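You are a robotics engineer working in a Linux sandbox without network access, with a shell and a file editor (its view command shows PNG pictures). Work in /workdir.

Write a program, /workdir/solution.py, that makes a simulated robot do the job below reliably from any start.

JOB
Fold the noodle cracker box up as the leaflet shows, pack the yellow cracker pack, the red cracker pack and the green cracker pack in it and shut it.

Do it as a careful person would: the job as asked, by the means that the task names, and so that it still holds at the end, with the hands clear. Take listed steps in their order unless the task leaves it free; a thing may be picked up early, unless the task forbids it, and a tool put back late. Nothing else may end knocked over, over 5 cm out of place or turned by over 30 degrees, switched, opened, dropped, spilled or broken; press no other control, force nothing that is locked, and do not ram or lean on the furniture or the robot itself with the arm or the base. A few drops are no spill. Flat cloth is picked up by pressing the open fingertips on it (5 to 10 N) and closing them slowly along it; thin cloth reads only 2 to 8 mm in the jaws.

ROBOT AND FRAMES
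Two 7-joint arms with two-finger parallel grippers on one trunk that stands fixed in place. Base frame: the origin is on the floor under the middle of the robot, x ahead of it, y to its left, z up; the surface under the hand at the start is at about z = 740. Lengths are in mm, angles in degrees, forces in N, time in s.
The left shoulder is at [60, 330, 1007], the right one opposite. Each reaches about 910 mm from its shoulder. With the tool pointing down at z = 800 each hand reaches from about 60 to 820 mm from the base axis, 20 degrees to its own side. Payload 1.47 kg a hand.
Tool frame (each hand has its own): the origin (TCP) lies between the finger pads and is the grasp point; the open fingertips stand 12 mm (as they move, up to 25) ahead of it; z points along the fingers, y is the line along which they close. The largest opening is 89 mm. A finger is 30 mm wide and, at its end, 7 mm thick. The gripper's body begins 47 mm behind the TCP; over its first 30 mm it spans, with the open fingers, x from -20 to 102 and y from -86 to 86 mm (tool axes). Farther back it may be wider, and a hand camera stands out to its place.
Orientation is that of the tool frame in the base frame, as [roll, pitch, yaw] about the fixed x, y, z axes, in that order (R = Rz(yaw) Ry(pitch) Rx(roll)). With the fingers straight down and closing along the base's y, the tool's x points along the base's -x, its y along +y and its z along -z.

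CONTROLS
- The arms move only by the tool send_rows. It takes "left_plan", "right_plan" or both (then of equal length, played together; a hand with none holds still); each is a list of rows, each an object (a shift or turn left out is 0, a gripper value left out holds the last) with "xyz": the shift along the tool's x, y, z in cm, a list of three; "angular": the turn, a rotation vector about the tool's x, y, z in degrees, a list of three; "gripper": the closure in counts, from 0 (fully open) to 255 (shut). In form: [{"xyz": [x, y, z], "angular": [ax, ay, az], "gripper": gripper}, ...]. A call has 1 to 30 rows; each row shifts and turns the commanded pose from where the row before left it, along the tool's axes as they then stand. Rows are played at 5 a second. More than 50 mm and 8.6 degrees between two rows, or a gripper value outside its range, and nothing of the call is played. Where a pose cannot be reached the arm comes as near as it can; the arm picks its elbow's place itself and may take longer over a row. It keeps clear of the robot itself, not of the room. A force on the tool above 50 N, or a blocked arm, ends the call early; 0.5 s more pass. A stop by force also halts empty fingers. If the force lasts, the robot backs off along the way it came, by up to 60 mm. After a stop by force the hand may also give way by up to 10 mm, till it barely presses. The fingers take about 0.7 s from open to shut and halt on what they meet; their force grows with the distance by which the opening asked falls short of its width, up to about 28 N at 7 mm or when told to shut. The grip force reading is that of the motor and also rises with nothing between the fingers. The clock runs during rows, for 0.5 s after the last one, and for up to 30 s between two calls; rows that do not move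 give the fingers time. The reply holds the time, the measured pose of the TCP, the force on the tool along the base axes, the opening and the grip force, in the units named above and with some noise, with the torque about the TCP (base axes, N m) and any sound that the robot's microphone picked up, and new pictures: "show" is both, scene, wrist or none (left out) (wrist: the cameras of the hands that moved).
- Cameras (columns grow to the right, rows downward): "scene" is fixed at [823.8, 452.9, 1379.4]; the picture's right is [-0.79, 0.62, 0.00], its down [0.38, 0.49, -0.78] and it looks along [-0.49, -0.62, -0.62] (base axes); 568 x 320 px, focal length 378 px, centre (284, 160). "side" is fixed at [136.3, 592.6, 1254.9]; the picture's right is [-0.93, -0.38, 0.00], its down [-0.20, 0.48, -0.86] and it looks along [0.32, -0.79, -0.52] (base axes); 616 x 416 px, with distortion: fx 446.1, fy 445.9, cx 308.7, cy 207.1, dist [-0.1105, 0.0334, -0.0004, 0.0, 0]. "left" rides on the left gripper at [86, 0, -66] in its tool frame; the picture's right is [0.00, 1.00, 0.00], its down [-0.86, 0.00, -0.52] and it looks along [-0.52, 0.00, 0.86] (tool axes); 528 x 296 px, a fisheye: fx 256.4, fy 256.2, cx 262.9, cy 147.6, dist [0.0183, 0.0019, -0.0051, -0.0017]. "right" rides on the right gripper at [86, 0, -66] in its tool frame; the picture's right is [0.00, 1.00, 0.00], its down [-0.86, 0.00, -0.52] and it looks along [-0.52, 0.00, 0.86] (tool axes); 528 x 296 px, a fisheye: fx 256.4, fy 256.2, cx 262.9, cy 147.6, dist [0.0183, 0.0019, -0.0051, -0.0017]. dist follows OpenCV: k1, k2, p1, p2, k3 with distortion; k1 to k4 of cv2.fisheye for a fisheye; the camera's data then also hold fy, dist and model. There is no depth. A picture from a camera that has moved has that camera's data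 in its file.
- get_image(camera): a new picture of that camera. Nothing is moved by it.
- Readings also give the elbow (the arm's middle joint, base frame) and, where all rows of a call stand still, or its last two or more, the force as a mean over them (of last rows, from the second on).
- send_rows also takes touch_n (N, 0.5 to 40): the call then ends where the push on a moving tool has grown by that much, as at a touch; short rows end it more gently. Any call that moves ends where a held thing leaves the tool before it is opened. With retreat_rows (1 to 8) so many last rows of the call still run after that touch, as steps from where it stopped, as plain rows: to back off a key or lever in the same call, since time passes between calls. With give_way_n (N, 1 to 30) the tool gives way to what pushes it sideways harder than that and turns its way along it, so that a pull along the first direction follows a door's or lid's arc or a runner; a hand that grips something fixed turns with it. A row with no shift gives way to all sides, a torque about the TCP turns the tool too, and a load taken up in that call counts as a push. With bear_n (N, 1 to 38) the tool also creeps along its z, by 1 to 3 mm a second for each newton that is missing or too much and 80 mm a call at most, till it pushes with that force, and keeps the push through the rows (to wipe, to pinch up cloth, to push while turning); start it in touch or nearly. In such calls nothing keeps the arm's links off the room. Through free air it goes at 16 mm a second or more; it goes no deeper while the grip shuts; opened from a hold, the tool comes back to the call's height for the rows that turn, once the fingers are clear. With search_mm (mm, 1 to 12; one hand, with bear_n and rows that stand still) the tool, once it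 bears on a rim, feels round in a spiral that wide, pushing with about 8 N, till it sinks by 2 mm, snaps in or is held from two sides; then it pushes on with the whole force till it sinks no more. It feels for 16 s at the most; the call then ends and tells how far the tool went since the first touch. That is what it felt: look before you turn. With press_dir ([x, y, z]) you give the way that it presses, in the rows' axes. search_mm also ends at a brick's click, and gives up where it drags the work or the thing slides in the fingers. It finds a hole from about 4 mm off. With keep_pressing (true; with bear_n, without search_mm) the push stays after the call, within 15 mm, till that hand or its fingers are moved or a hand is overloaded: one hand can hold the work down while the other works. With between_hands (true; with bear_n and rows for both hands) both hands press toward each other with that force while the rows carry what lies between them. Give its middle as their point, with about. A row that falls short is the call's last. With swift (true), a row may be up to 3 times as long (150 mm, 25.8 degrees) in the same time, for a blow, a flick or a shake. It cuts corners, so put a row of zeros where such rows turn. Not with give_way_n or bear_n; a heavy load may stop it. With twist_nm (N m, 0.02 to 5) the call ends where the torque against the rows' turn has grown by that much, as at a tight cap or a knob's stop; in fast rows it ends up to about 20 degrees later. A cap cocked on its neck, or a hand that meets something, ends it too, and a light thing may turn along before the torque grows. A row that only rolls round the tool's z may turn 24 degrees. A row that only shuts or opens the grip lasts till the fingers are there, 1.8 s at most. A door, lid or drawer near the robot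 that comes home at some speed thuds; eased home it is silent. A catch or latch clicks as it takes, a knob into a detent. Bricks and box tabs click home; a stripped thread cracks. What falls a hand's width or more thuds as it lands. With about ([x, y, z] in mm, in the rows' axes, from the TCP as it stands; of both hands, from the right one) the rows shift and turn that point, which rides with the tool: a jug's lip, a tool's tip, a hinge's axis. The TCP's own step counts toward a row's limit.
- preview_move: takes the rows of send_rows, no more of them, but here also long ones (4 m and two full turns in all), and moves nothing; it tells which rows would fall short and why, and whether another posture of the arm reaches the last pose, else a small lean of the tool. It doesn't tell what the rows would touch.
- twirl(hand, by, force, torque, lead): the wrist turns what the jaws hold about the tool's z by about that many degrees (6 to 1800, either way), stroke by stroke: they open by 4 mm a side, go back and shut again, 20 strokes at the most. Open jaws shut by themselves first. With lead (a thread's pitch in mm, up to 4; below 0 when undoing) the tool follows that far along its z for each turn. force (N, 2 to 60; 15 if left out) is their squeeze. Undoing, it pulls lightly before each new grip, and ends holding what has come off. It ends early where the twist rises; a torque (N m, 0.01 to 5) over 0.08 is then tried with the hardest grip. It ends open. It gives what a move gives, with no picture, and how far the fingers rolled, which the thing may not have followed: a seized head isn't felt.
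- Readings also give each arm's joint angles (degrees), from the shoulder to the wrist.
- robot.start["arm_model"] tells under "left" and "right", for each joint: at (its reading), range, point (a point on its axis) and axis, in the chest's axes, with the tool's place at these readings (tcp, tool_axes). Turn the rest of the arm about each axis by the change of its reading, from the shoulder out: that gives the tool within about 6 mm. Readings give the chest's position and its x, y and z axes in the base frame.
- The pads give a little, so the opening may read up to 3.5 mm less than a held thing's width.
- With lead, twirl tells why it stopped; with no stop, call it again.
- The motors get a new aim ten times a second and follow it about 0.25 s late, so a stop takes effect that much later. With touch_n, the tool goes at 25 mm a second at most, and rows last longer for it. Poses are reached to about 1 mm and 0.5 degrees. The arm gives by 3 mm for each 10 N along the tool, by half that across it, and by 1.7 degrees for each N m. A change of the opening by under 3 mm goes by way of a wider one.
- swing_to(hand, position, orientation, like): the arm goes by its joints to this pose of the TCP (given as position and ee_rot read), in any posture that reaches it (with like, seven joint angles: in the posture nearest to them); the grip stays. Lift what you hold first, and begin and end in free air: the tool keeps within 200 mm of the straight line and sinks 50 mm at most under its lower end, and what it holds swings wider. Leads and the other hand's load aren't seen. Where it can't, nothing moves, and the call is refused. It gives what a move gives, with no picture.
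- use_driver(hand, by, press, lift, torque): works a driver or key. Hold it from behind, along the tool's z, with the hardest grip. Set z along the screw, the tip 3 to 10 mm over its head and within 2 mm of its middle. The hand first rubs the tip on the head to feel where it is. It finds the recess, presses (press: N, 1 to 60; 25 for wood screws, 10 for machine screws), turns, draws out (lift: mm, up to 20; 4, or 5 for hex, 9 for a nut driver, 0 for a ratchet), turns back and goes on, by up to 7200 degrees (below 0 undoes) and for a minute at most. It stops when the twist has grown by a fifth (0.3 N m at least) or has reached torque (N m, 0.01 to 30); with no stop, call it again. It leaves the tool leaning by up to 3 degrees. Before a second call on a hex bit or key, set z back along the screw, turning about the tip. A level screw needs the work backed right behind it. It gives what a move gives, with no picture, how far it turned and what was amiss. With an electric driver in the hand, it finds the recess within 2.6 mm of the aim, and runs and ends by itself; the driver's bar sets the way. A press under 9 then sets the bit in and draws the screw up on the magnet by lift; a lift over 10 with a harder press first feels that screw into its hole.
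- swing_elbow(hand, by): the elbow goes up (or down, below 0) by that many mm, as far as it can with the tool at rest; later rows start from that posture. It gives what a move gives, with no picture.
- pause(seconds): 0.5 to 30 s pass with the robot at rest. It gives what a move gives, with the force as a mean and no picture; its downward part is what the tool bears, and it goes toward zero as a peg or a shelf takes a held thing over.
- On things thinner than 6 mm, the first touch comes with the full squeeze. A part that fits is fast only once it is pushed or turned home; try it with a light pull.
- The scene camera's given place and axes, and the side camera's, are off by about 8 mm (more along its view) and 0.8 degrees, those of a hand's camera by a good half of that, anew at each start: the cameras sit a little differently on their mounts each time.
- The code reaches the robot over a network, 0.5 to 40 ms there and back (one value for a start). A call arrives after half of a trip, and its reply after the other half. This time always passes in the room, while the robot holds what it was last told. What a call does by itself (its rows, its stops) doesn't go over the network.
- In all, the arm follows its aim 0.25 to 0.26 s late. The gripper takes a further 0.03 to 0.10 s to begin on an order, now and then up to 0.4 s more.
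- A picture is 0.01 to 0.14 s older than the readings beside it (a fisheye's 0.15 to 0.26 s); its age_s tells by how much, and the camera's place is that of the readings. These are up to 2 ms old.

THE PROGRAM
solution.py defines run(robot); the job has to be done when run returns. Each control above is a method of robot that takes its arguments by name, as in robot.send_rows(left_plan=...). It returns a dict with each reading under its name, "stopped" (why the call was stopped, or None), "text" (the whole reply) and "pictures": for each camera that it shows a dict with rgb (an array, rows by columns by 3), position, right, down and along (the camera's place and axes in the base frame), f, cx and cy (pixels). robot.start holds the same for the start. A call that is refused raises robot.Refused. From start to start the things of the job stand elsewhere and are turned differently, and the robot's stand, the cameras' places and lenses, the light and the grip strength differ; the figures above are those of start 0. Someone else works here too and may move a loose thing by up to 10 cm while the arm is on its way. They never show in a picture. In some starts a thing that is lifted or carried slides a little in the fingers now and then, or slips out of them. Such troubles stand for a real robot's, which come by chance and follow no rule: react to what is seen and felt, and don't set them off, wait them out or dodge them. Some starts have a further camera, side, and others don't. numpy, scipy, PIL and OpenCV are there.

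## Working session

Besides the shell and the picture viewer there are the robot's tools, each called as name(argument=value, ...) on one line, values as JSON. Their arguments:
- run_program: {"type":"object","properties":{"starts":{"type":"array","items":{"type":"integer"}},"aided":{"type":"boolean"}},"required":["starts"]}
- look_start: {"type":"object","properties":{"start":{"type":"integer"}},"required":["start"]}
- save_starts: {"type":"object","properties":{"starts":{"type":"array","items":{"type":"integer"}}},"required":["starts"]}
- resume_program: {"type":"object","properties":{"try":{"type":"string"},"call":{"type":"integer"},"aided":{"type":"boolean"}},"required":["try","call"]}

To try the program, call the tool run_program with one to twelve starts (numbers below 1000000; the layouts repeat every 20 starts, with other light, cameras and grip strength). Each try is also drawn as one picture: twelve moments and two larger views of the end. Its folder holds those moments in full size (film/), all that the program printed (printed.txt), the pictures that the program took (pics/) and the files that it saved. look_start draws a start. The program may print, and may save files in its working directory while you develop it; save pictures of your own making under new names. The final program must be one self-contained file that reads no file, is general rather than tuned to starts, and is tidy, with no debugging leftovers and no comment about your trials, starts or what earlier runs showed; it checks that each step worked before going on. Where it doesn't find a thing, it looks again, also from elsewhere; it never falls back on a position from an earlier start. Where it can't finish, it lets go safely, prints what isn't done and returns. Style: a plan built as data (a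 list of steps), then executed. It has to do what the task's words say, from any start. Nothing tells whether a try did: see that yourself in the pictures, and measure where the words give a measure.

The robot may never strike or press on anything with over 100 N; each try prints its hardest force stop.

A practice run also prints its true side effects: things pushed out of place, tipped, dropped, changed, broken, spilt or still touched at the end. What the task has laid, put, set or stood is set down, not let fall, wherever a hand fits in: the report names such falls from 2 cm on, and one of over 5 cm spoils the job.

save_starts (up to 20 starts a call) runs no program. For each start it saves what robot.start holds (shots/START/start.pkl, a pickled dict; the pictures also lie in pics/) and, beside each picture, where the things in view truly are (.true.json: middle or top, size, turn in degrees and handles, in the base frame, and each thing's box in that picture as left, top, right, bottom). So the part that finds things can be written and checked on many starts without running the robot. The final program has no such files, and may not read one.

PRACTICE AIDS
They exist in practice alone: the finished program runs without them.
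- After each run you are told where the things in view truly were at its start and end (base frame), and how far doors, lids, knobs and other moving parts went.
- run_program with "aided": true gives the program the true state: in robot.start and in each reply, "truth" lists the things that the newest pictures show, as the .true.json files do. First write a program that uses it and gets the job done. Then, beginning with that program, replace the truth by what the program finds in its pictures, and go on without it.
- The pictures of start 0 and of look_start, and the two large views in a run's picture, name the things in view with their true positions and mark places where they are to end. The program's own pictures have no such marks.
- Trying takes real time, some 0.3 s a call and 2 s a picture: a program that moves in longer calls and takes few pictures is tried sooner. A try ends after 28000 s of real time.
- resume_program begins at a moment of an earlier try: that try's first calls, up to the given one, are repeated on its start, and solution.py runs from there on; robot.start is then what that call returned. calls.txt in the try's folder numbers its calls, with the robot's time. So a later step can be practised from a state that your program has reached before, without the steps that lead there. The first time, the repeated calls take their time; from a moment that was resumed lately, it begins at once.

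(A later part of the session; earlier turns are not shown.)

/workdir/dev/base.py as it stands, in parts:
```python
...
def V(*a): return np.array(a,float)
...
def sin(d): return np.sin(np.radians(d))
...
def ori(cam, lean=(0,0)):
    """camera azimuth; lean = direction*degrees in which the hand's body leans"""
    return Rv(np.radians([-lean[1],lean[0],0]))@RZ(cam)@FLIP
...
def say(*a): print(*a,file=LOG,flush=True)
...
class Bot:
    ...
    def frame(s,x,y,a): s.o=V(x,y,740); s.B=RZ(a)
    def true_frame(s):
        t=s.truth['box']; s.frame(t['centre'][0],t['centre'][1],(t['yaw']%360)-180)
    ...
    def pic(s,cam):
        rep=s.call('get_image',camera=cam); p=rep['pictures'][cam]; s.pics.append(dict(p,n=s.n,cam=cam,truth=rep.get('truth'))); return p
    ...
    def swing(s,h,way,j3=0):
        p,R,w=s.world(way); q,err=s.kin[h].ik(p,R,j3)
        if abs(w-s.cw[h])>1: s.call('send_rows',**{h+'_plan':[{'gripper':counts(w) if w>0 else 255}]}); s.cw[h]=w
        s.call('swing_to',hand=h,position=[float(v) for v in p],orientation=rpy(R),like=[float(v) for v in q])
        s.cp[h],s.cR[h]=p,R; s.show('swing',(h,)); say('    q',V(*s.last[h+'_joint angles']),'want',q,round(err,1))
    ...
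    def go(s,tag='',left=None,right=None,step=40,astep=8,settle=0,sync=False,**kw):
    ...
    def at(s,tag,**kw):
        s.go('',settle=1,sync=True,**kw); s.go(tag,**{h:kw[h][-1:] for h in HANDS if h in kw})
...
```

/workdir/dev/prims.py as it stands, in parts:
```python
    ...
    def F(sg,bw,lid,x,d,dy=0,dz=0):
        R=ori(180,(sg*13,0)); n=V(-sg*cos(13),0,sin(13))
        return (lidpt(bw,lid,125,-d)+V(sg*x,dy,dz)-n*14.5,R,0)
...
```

run_program(starts=[0,13,15], aided=true)

```text
start 0: the program ran to its end; ended at 44 s after 32 calls; force stops 0; side effects: none; picture: runs/043_start0/film.png
truly, at the start (base frame, mm): noodle cracker box middle [450.0, -268.0, 741.0], turned 148.0 degrees; yellow cracker pack middle [365.0, 56.0, 750.0], turned -15.0 degrees; noodle cracker box inside top [449.0, -269.0, 743.0], turned 148.0 degrees; red cracker pack middle [417.0, 181.0, 750.0], turned 22.0 degrees; green cracker pack middle [625.0, 97.0, 750.0], turned -157.0 degrees; noodle cracker box right front ear middle [403.0, -106.0, 741.0], turned to -0.0 degrees (shut 90.0, open 0.0); noodle cracker box front wall middle [508.0, -174.0, 741.0], turned to -0.0 degrees (shut 90.0, open 0.0); noodle cracker box right side middle [343.0, -201.0, 741.0], turned to 0.0 degrees (shut 90.0, open 0.0); noodle cracker box wall top middle [523.0, -150.0, 741.0], turned to -0.0 degrees (shut 90.0, open 0.0); noodle cracker box inner wall middle [537.0, -128.0, 741.0], turned to -0.0 degrees (shut 90.0, open 0.0); bamboo slat middle [405.0, 292.0, 756.0], turned 0.0 degrees; noodle cracker box right back ear middle [285.0, -295.0, 741.0], turned to 0.0 degrees (shut 90.0, open 0.0); noodle cracker box back wall middle [391.0, -362.0, 741.0],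 turned to -0.0 degrees (shut 90.0, open 0.0); noodle cracker box left front ear middle [616.0, -239.0, 741.0], turned to -0.0 degrees (shut 90.0, open 0.0); noodle cracker box left side middle [556.0, -334.0, 741.0], turned to 0.0 degrees (shut 90.0, open 0.0); bamboo slat middle [405.0, 346.0, 756.0], turned 0.0 degrees
truly, at the end (base frame, mm): noodle cracker box middle [436.0, -221.0, 742.0], turned 165.0 degrees; yellow cracker pack middle [365.0, 56.0, 750.0], turned -15.0 degrees; noodle cracker box inside top [435.0, -223.0, 743.0], turned 165.0 degrees; red cracker pack middle [417.0, 181.0, 750.0], turned 22.0 degrees; green cracker pack middle [625.0, 97.0, 750.0], turned -157.0 degrees; noodle cracker box lid middle [381.0, -430.0, 741.0], turned to 0.0 degrees (shut 90.0, open 0.0); noodle cracker box right side middle [314.0, -189.0, 742.0], turned to 0.0 degrees (shut 90.0, open 0.0); noodle cracker box right front ear middle [342.0, -81.0, 742.0], turned to 0.0 degrees (shut 90.0, open 0.0); noodle cracker box left lid wing middle [492.0, -462.0, 742.0], turned to 0.2 degrees (shut 90.0, open 0.0); noodle cracker box back wall middle [408.0, -328.0, 742.0], turned to -0.0 degrees (shut 90.0, open 0.0); noodle cracker box front wall middle [463.0, -114.0, 742.0], turned to 0.0 degrees (shut 90.0, open 0.0); noodle cracker box lid flap middle [356.0, -528.0, 742.0], turned to 0.1 degrees (shut 90.0, open 0.0); noodle cracker box wall top middle [470.0, -87.0, 742.0], turned to -0.0 degrees (shut 90.0, open 0.0); noodle cracker box right lid wing middle [269.0, -404.0, 742.0], turned to 0.2 degrees (shut 90.0, open 0.0); noodle cracker box left back ear middle [529.0, -359.0, 742.0], turned to 0.1 degrees (shut 90.0, open 0.0); noodle cracker box inner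 wall middle [477.0, -61.0, 742.0], turned to -0.0 degrees (shut 90.0, open 0.0)
truly, parts that move: noodle cracker box right front ear turns from 90 (shut) to 0 (open) degrees: -0 at the start, -0 to -0 on the way, 0 at the end; noodle cracker box front wall turns from 90 (shut) to 0 (open) degrees: -0 at the start, -0 to -0 on the way, 0 at the end; noodle cracker box right side turns from 90 (shut) to 0 (open) degrees: 0 at the start, 0 to 0 on the way, 0 at the end; noodle cracker box wall top turns from 90 (shut) to 0 (open) degrees: -0 at the start, -0 to -0 on the way, -0 at the end; noodle cracker box inner wall turns from 90 (shut) to 0 (open) degrees: -0 at the start, -0 to -0 on the way, -0 at the end; noodle cracker box right back ear turns from 90 (shut) to 0 (open) degrees: 0 at the start, 0 to 0 on the way, 0 at the end; noodle cracker box back wall turns from 90 (shut) to 0 (open) degrees: -0 at the start, -0 to -0 on the way, -0 at the end; noodle cracker box left front ear turns from 90 (shut) to 0 (open) degrees: -0 at the start, -0 to -0 on the way, 0 at the end

start 13: the program ran to its end; ended at 42 s after 32 calls; force stops 0; side effects: none; picture: runs/043_start13/film.png
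truly, at the start (base frame, mm): noodle cracker box middle [404.0, -216.0, 741.0], turned -158.0 degrees; yellow cracker pack middle [351.0, 81.0, 750.0], turned 90.0 degrees; noodle cracker box inside top [404.0, -217.0, 743.0], turned -158.0 degrees; red cracker pack middle [474.0, 85.0, 750.0], turned -102.0 degrees; green cracker pack middle [282.0, 88.0, 750.0], turned -91.0 degrees; noodle cracker box back wall middle [446.0, -318.0, 741.0], turned to -0.0 degrees (shut 90.0, open 0.0); noodle cracker box front wall middle [362.0, -113.0, 741.0], turned to -0.0 degrees (shut 90.0, open 0.0); noodle cracker box left side middle [520.0, -168.0, 741.0], turned to 0.0 degrees (shut 90.0, open 0.0); noodle cracker box right side middle [288.0, -264.0, 741.0], turned to 0.0 degrees (shut 90.0, open 0.0); noodle cracker box wall top middle [351.0, -88.0, 741.0], turned to -0.0 degrees (shut 90.0, open 0.0); noodle cracker box left back ear middle [562.0, -270.0, 741.0], turned to 0.0 degrees (shut 90.0, open 0.0); noodle cracker box left front ear middle [477.0, -64.0, 741.0], turned to -0.0 degrees (shut 90.0, open 0.0); noodle cracker box inner wall middle [341.0, -63.0, 741.0], turned to -0.0 degrees (shut 90.0, open 0.0); noodle cracker box right back ear middle [330.0, -366.0, 741.0], turned to 0.0 degrees (shut 90.0, open 0.0); noodle cracker box right front ear middle [245.0, -160.0, 741.0], turned to -0.0 degrees (shut 90.0, open 0.0); bamboo slat middle [405.0, 192.0, 756.0], turned 0.0 degrees
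truly, at the end (base frame, mm): noodle cracker box middle [394.0, -207.0, 742.0], turned -165.0 degrees; yellow cracker pack middle [351.0, 81.0, 750.0], turned 90.0 degrees; noodle cracker box inside top [394.0, -209.0, 743.0], turned -165.0 degrees; red cracker pack middle [474.0, 85.0, 750.0], turned -102.0 degrees; green cracker pack middle [282.0, 88.0, 750.0], turned -91.0 degrees; noodle cracker box front wall middle [364.0, -100.0, 742.0], turned to 0.0 degrees (shut 90.0, open 0.0); noodle cracker box lid middle [451.0, -415.0, 741.0], turned to 0.0 degrees (shut 90.0, open 0.0); noodle cracker box wall top middle [357.0, -74.0, 742.0], turned to -0.0 degrees (shut 90.0, open 0.0); noodle cracker box right lid wing middle [341.0, -449.0, 742.0], turned to 0.1 degrees (shut 90.0, open 0.0); noodle cracker box inner wall middle [350.0, -48.0, 742.0], turned to -0.0 degrees (shut 90.0, open 0.0); noodle cracker box lid flap middle [478.0, -513.0, 742.0], turned to 0.1 degrees (shut 90.0, open 0.0); noodle cracker box right front ear middle [243.0, -132.0, 742.0], turned to 0.0 degrees (shut 90.0, open 0.0); noodle cracker box back wall middle [423.0, -314.0, 742.0], turned to -0.0 degrees (shut 90.0, open 0.0); noodle cracker box right side middle [273.0, -240.0, 742.0], turned to 0.0 degrees (shut 90.0, open 0.0); noodle cracker box right back ear middle [302.0, -347.0, 742.0], turned to 0.0 degrees (shut 90.0, open 0.0); noodle cracker box left front ear middle [485.0, -65.0, 742.0], turned to 0.0 degrees (shut 90.0, open 0.0)
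truly, parts that move: noodle cracker box back wall turns from 90 (shut) to 0 (open) degrees: -0 at the start, -0 to -0 on the way, -0 at the end; noodle cracker box front wall turns from 90 (shut) to 0 (open) degrees: -0 at the start, -0 to -0 on the way, 0 at the end; noodle cracker box left side turns from 90 (shut) to 0 (open) degrees: 0 at the start, 0 to 0 on the way, 0 at the end; noodle cracker box right side turns from 90 (shut) to 0 (open) degrees: 0 at the start, 0 to 0 on the way, 0 at the end; noodle cracker box wall top turns from 90 (shut) to 0 (open) degrees: -0 at the start, -0 to -0 on the way, -0 at the end; noodle cracker box left back ear turns from 90 (shut) to 0 (open) degrees: 0 at the start, 0 to 0 on the way, 0 at the end; noodle cracker box left front ear turns from 90 (shut) to 0 (open) degrees: -0 at the start, -0 to -0 on the way, 0 at the end; noodle cracker box inner wall turns from 90 (shut) to 0 (open) degrees: -0 at the start, -0 to -0 on the way, -0 at the end

start 15: the program ran to its end; ended at 44 s after 32 calls; force stops 0; side effects: none; picture: runs/043_start15/film.png
truly, at the start (base frame, mm): noodle cracker box middle [499.0, -191.0, 741.0], turned 173.0 degrees; yellow cracker pack middle [431.0, 118.0, 750.0], turned 27.0 degrees; noodle cracker box inside top [498.0, -192.0, 743.0], turned 173.0 degrees; red cracker pack middle [444.0, 223.0, 750.0], turned 10.0 degrees; green cracker pack middle [588.0, 81.0, 750.0], turned -61.0 degrees; bamboo slat middle [405.0, 292.0, 756.0], turned 0.0 degrees; noodle cracker box left side middle [623.0, -205.0, 741.0], turned to 0.0 degrees (shut 90.0, open 0.0); noodle cracker box left back ear middle [611.0, -315.0, 741.0], turned to 0.0 degrees (shut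 90.0, open 0.0); noodle cracker box back wall middle [486.0, -301.0, 741.0], turned to -0.0 degrees (shut 90.0, open 0.0); dowel cap middle [550.0, 330.0, 749.0], turned 90.0 degrees; box leaflet middle [801.0, -239.0, 873.0], turned -93.0 degrees; bamboo slat middle [405.0, 346.0, 756.0], turned 0.0 degrees; dowel cap middle [605.0, 330.0, 749.0], turned 90.0 degrees; dowel cap middle [550.0, 385.0, 749.0], turned 90.0 degrees; noodle cracker box left front ear middle [636.0, -93.0, 741.0], turned to -0.0 degrees (shut 90.0, open 0.0); noodle cracker box front wall middle [511.0, -81.0, 741.0], turned to -0.0 degrees (shut 90.0, open 0.0)
truly, at the end (base frame, mm): noodle cracker box middle [452.0, -200.0, 741.0], turned 174.0 degrees; yellow cracker pack middle [431.0, 118.0, 750.0], turned 27.0 degrees; noodle cracker box inside top [452.0, -201.0, 743.0], turned 174.0 degrees; red cracker pack middle [444.0, 223.0, 750.0], turned 10.0 degrees; green cracker pack middle [588.0, 81.0, 750.0], turned -61.0 degrees; noodle cracker box lid middle [430.0, -415.0, 742.0], turned to -0.0 degrees (shut 90.0, open 0.0); noodle cracker box right side middle [327.0, -187.0, 742.0], turned to 0.1 degrees (shut 90.0, open 0.0); noodle cracker box right front ear middle [339.0, -75.0, 742.0], turned to 0.0 degrees (shut 90.0, open 0.0); noodle cracker box lid flap middle [420.0, -515.0, 742.0], turned to 0.2 degrees (shut 90.0, open 0.0); noodle cracker box right lid wing middle [315.0, -406.0, 742.0], turned to 0.2 degrees (shut 90.0, open 0.0); noodle cracker box front wall middle [464.0, -89.0, 742.0], turned to 0.0 degrees (shut 90.0, open 0.0); noodle cracker box back wall middle [441.0, -310.0, 742.0], turned to 0.0 degrees (shut 90.0, open 0.0); noodle cracker box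 wall top middle [467.0, -62.0, 742.0], turned to 0.0 degrees (shut 90.0, open 0.0); noodle cracker box left lid wing middle [545.0, -430.0, 742.0], turned to 0.2 degrees (shut 90.0, open 0.0); noodle cracker box inner wall middle [469.0, -35.0, 742.0], turned to 0.0 degrees (shut 90.0, open 0.0); noodle cracker box right back ear middle [316.0, -296.0, 742.0], turned to 0.0 degrees (shut 90.0, open 0.0)
truly, parts that move: noodle cracker box left side turns from 90 (shut) to 0 (open) degrees: 0 at the start, 0 to 0 on the way, 0 at the end; noodle cracker box left back ear turns from 90 (shut) to 0 (open) degrees: 0 at the start, 0 to 0 on the way, 0 at the end; noodle cracker box back wall turns from 90 (shut) to 0 (open) degrees: -0 at the start, -0 to -0 on the way, 0 at the end; noodle cracker box left front ear turns from 90 (shut) to 0 (open) degrees: -0 at the start, -0 to -0 on the way, 0 at the end; noodle cracker box front wall turns from 90 (shut) to 0 (open) degrees: -0 at the start, -0 to -0 on the way, 0 at the end; noodle cracker box left lid wing turns from 90 (shut) to 0 (open) degrees: 0 at the start, 0 to 0.2 on the way, 0.2 at the end; noodle cracker box lid turns from 90 (shut) to 0 (open) degrees: 0 at the start, 0 to 0 on the way, -0 at the end; noodle cracker box wall top turns from 90 (shut) to 0 (open) degrees: -0 at the start, -0 to -0 on the way, 0 at the end
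```

```bash
cd /workdir; for d in $(ls -d runs/* | tail -3); do echo $d; ls -l --time-style=full-iso $d/log.pkl | cut -c30-; cat $d/log.txt | cut -c1-190; done
```

```text
runs/043_start0
408 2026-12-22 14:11:21.252857311 +0000 runs/043_start0/log.pkl
  2    3s swing    L[299.5 210.1 310.1] F[ 0.9  0.2 -0.4] w0 box[ 450. -268.    1.]-32/0 
    q [  27.9  -41.5   -1.   134.4   -0.5   86.9 -152.8] want [  26.6  -41.3    0.   134.2    0.    87.  -153.4] 0.0
  4    6s swing    R[ 289.9 -199.9  309.9] F[ 0.3  0.5 -0.5] w0 box[ 450. -268.    1.]-32/0 
    q [  29.1  -42.1    0.1  134.8    0.3   87.3 -150.8] want [  29.5  -42.1    0.   134.7    0.    87.4 -150.5] 0.0
 24   32s over     L[-20.1  58.8  15.1] F[-0.4 -0.9 -0.4] w0 R[  -0.5 -229.    15.3] F[ 0.1 -0.4 -0.5] w0 box[0. 0. 1.]0/0 
 25   34s press    L[-19.5  58.3   6.4] F[ 0.8 -0.6 -0.6] w0 R[  -0.6 -229.     7.3] F[0.7 0.8 0. ] w0 box[0. 0. 1.]0/0 
 26   34s press    L[-19.5  57.2   3.6] F[ 0.3  0.2 -0.8] w0 R[  -0.5 -229.1    4.6] F[0.6 0.2 0. ] w0 box[0. 0. 1.]0/0 
 27   35s press    L[-18.9  57.5   2.9] F[-0.3  0.4  2.4] w0 R[  -0.1 -228.2    2.7] F[-0.3 -1.   0.8] w0 box[0. 0. 1.]0/0 
 28   36s press    L[-19.   57.5   2.8] F[ 0.4 -0.3  4.8] w0 R[  -0.2 -228.1    2.6] F[-1.4 -1.   5. ] w0 box[0. 0. 1.]0/0 
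 29   42s drag     L[-19.   56.5   2.8] F[ 2.7 -2.9  6.9] w0 R[  -0.3 -229.9    2.7] F[-4.3  0.4  9.2] w0 box[ 49.  -25.4   1. ]-20/0 
 30   44s up       L[-19.5  56.6 163.4] F[-0.3 -0.5  0.4] w0 R[  -0.8 -229.5  163.3] F[-0.3  0.  -0.2] w0 box[ 49.  -25.4   2. ]-20/0 
 32   44s end      L[-19.5  56.6 163.4] F[-0.3 -0.5  0.4] w0 R[  -0.8 -229.5  163.3] F[-0.3  0.  -0.2] w0 box[ 49.  -25.4   2. ]-20/0 
runs/043_start13
662 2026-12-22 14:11:12.727409816 +0000 runs/043_start13/log.pkl
  2    3s swing    L[299.8 210.2 309.8] F[0. 0. 0.] w0 box[ 404. -216.    1.]22/0 
    q [  27.9  -41.2   -0.9  134.3   -0.5   87.1 -152.7] want [  26.6  -41.3    0.   134.3    0.    87.  -153.4] 0.0
  4    6s swing    R[ 290.2 -200.4  310. ] F[-0.4 -0.5  0. ] w0 box[ 404. -216.    1.]22/0 
    q [  29.1  -42.2    0.4  134.8    0.    87.3 -150.7] want [  29.5  -42.1    0.   134.7   -0.    87.4 -150.5] 0.0
 24   33s over     L[-19.8  59.5  15.1] F[ 0.2  0.3 -0.7] w0 R[   0.3 -230.6   15.8] F[-0.4  0.1  0.9] w0 box[0. 0. 1.]0/0 
 25   34s press    L[-20.5  59.4   6. ] F[-0.3  1.  -0.2] w0 R[   0.5 -230.1    6.5] F[-0.3 -0.5 -0.3] w0 box[0. 0. 1.]0/0 
 26   35s press    L[-20.7  59.2   3. ] F[ 0.3 -0.3 -0.6] w0 R[   0.6 -230.     4.3] F[ 0.6  0.1 -1.3] w0 box[0. 0. 1.]0/0 
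 27   36s press    L[-20.5  57.8   2.8] F[ 1.2 -0.4  3.2] w0 R[   0.7 -230.     2.7] F[0.  0.3 1.7] w0 box[0. 0. 1.]0/0 
 28   37s press    L[-20.5  57.8   2.7] F[0.4 1.8 5.7] w0 R[   0.8 -230.     2.5] F[-3.5  2.3  7.9] w0 box[0. 0. 1.]0/0 
 29   40s drag     L[-19.9  55.1   2.9] F[-0.1 -2.4  6.5] w0 R[   4.  -230.5    2.6] F[1.6 1.4 4.7] w0 box[ 8.4 -7.8  2. ]11/0 
 30   42s up       L[-19.5  60.1 162.9] F[ 0.  0. -1.] w0 R[   0.3 -231.6  163.3] F[ 0.4 -0.3  0.4] w0 box[ 8.4 -7.8  2. ]10/0 
 32   42s end      L[-19.5  60.1 162.9] F[ 0.  0. -1.] w0 R[   0.3 -231.6  163.3] F[ 0.4 -0.3  0.4] w0 box[ 8.4 -7.8  2. ]10/0 
runs/043_start15
920 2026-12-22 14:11:18.703410101 +0000 runs/043_start15/log.pkl
  2    4s swing    L[299.7 210.4 310.2] F[0.  0.5 0. ] w0 box[ 499. -191.    1.]-7/0 
    q [  27.8  -41.3   -0.9  134.2   -0.5   87.1 -152.9] want [  26.6  -41.3    0.   134.3   -0.    87.  -153.4] 0.0
  4    7s swing    R[ 289.9 -199.9  309.8] F[0.2 0.2 0.5] w0 box[ 499. -191.    1.]-7/0 
    q [  29.2  -42.3    0.3  134.9    0.1   87.2 -150.7] want [  29.5  -42.1    0.   134.8    0.    87.4 -150.5] 0.0
 24   35s over     L[-20.2  59.6  15.1] F[ 0.1  0.5 -0.4] w0 R[   0.7 -229.8   14.7] F[ 0.3 -0.6 -0.3] w0 box[0. 0. 1.]0/0 
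 25   36s press    L[-19.9  59.5   4.6] F[ 0.2 -0.5  0.4] w0 R[   0.8 -229.6    5.1] F[ 0.3  0.4 -0.2] w0 box[0. 0. 1.]0/0 
 26   37s press    L[-19.9  59.3   2.9] F[-1.5  0.7  2.8] w0 R[  -0.5 -230.2    2.8] F[-0.4 -0.3  2.6] w0 box[0. 0. 1.]0/0 
 27   38s press    L[-19.9  59.3   2.8] F[-1.5  0.9  5.3] w0 R[  -0.5 -230.2    2.7] F[-1.9  0.3  6.6] w0 box[0. 0. 1.]0/0 
 28   39s press    L[-19.   59.1   2.8] F[-2.1  1.4  8.4] w0 R[   0.9 -230.3    2.7] F[-5.1 -1.6 11.7] w0 box[0. 0. 1.]0/0 
 29   42s drag     L[-16.   59.6   2.7] F[4.  0.1 7.2] w0 R[   3.9 -230.     2.6] F[1.3 0.5 9.6] w0 box[67.7 -5.9  1. ]-11/0 
 30   44s up       L[-20.9  61.  161.6] F[-0.3  0.1 -0.3] w0 R[  -0.  -231.2  159.3] F[ 0.5 -0.4  0.5] w0 box[66.7 -5.8  1. ]-11/0 
 32   44s end      L[-20.9  61.  161.6] F[-0.3  0.1 -0.3] w0 R[  -0.  -231.2  159.3] F[ 0.5 -0.4  0.5] w0 box[66.7 -5.8  1. ]-11/0 
```

```bash
cd /workdir
cat > dev/e29.py <<'E'
def main(b):
    b.frame(0,0,0)
    b.swing('left',((300,260,310),ori(180),0)); b.swing('right',((290,-200,310),ori(180),0)); b.pic('right'); b.true_frame()
    sg=-1
    for w,N,step,lean,d in ((0,8,8,0,Y),(0,22,8,0,Y),(0,22,2,0,Y),(0,10,25,0,Y),(60,10,8,0,Y),(60,25,8,0,Y),(0,12,8,25,Y),(0,12,8,45,Y),(0,22,8,0,X),(60,22,8,0,X),(0,4,8,0,Y),(0,35,8,0,Y)):
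        R=ori(-90,(0,-lean)); pt=V(0,-20,3+14.5*sin(lean))
        b.at('',right=[(pt+Z*60,R,w),(pt+Z*3,R,w)])
        z=-1
        for i in range(4):
            b.go('',right=[(pt+Z*z,R,w)],step=3); f=b.F['right'][2]
            if f>N-1.5: break
            z-=min(5,(N-f)/2.6)
        b.go('',right=[(pt+Z*z+d*sg*40,R,w)],step=step); F=b.B.T@b.F['right']
        b.go('',right=[(pt+Z*90+d*sg*40,R,w)]); b.pic('right')
        t=b.truth['box']; say(w,N,step,lean,d*sg,'F',F,'moved',b.B.T@(V(*t['centre'])-b.o)); b.true_frame(); sg=-sg
E
cat dev/base.py dev/prims.py dev/e29.py > solution.py
```

```text
(no output)
```

run_program(starts=[14], aided=true)

```text
start 14: the program crashed; ended at 93 s after 86 calls; force stops 2, the hardest at 50 N; side effects: none; picture: runs/044_start14/film.png
truly, at the start (base frame, mm): noodle cracker box middle [487.0, -130.0, 741.0], turned 171.0 degrees; yellow cracker pack middle [330.0, 119.0, 750.0], turned -5.0 degrees; noodle cracker box inside top [486.0, -132.0, 743.0], turned 171.0 degrees; red cracker pack middle [374.0, 245.0, 750.0], turned 128.0 degrees; green cracker pack middle [598.0, 181.0, 750.0], turned -95.0 degrees; bamboo slat middle [405.0, 342.0, 756.0], turned 0.0 degrees; bamboo slat middle [405.0, 396.0, 756.0], turned 0.0 degrees; dowel cap middle [550.0, 380.0, 749.0], turned 90.0 degrees; bamboo slat middle [405.0, 450.0, 756.0], turned 0.0 degrees; dowel cap middle [605.0, 380.0, 749.0], turned 90.0 degrees; dowel cap middle [550.0, 435.0, 749.0], turned 90.0 degrees; dowel cap middle [605.0, 435.0, 749.0], turned 90.0 degrees; bamboo slat middle [405.0, 504.0, 756.0], turned 0.0 degrees; noodle cracker box right side middle [362.0, -112.0, 741.0], turned to 0.0 degrees (shut 90.0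, open 0.0); noodle cracker box back wall middle [470.0, -240.0, 741.0], turned to -0.0 degrees (shut 90.0, open 0.0); noodle cracker box right back ear middle [346.0, -221.0, 741.0], turned to 0.0 degrees (shut 90.0, open 0.0)
truly, at the end (base frame, mm): noodle cracker box middle [503.0, -165.0, 742.0], turned 172.0 degrees; yellow cracker pack middle [330.0, 119.0, 750.0], turned -5.0 degrees; noodle cracker box inside top [503.0, -166.0, 743.0], turned 172.0 degrees; red cracker pack middle [374.0, 245.0, 750.0], turned 128.0 degrees; green cracker pack middle [598.0, 181.0, 750.0], turned -95.0 degrees; noodle cracker box back wall middle [487.0, -274.0, 742.0], turned to -0.0 degrees (shut 90.0, open 0.0); noodle cracker box left side middle [627.0, -183.0, 742.0], turned to 0.5 degrees (shut 90.0, open 0.0); noodle cracker box front wall middle [519.0, -55.0, 742.0], turned to 0.1 degrees (shut 90.0, open 0.0); noodle cracker box left back ear middle [611.0, -292.0, 742.0], turned to 0.4 degrees (shut 90.0, open 0.0); noodle cracker box right side middle [379.0, -146.0, 742.0], turned to 0.6 degrees (shut 90.0, open 0.0); noodle cracker box wall top middle [523.0, -28.0, 742.0], turned to 0.0 degrees (shut 90.0, open 0.0); noodle cracker box left front ear middle [644.0, -72.0, 742.0], turned to 0.3 degrees (shut 90.0, open 0.0); noodle cracker box right back ear middle [363.0, -255.0, 742.0], turned to 0.6 degrees (shut 90.0, open 0.0); noodle cracker box inner wall middle [527.0, -1.0, 742.0], turned to 0.0 degrees (shut 90.0, open 0.0); noodle cracker box right front ear middle [395.0, -35.0, 742.0], turned to 0.4 degrees (shut 90.0, open 0.0); noodle cracker box lid middle [471.0, -378.0, 741.0], turned to 0.0 degrees (shut 90.0, open 0.0)
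truly, parts that move: noodle cracker box right side turns from 90 (shut) to 0 (open) degrees: 0 at the start, 0 to 0.6 on the way, 0.6 at the end; noodle cracker box back wall turns from 90 (shut) to 0 (open) degrees: -0 at the start, -0 to 0.1 on the way, -0 at the end; noodle cracker box right back ear turns from 90 (shut) to 0 (open) degrees: 0 at the start, 0 to 0.6 on the way, 0.6 at the end; noodle cracker box front wall turns from 90 (shut) to 0 (open) degrees: -0 at the start, -0 to 0.2 on the way, 0.1 at the end; noodle cracker box right front ear turns from 90 (shut) to 0 (open) degrees: -0 at the start, -0 to 0.4 on the way, 0.4 at the end; noodle cracker box left side turns from 90 (shut) to 0 (open) degrees: 0 at the start, 0 to 0.5 on the way, 0.5 at the end; noodle cracker box wall top turns from 90 (shut) to 0 (open) degrees: -0 at the start, -0 to -0 on the way, 0 at the end; noodle cracker box left back ear turns from 90 (shut) to 0 (open) degrees: 0 at the start, 0 to 0.4 on the way, 0.4 at the end
Traceback (most recent call last):
  File "solution.py", line 168, in run
    try: main(b)
         ~~~~^^^
  File "solution.py", line 418, in main
    b.go('',right=[(pt+Z*90+d*sg*40,R,w)]); b.pic('right')
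    ~~~~^^^^^^^^^^^^^^^^^^^^^^^^^^^^^^^^^^
  File "solution.py", line 137, in go
    rep=s.call('send_rows',**args,**kw); done=min(n,k+30)
  File "solution.py", line 89, in call
    rep=getattr(s.r,name)(**kw); s.n+=1; s.take(rep); s.hist.append({k:v for k,v in rep.items() if k!='pictures'}); return rep
Refused: row 1 steps farther than a row can; nothing moved
```

```bash
cd /workdir; tail -n 13 $(ls -d runs/* | tail -1)/log.txt
```

```text
  4    6s swing    R[ 290.  -200.3  310.2] F[-0.2  0.9 -0.5] w0 box[ 487. -130.    1.]-9/0 
    q [  28.8  -42.2    0.2  134.8    0.4   87.3 -150.9] want [  29.5  -42.1    0.   134.7    0.    87.4 -150.6] 0.0
0 8 8 0 [-0. -1. -0.] F [-0.2  2.6  5.1] moved [  1.8 -24.    1. ]
0 22 8 0 [0. 1. 0.] F [-0.3  0.2 -0.2] moved [ 3.9 13.8  1. ]
0 22 2 0 [-0. -1. -0.] F [-1.2  6.3 18.6] moved [  2.2 -27.    1. ]
0 10 25 0 [0. 1. 0.] F [-2.8 -4.8 13.4] moved [ 2.  25.6  1. ]
    (held-thing stop, going on)
60 10 8 0 [-0. -1. -0.] F [-0.8  3.8  8.8] moved [  4.6 -32.7   2. ]
60 25 8 0 [0. 1. 0.] F [1.  0.5 0.5] moved [3.3 5.5 1. ]
0 12 8 25 [-0. -1. -0.] F [-1.4  3.1 13.9] moved [  1.4 -24.    1. ]
0 12 8 45 [0. 1. 0.] F [-0.2 -4.3 11. ] moved [ 4.3 26.9  1. ]
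0 22 8 0 [-1. -0. -0.] F [ 6.3  1.  15.7] moved [-25.5   1.5   1. ]
    (held-thing stop, going on)
```

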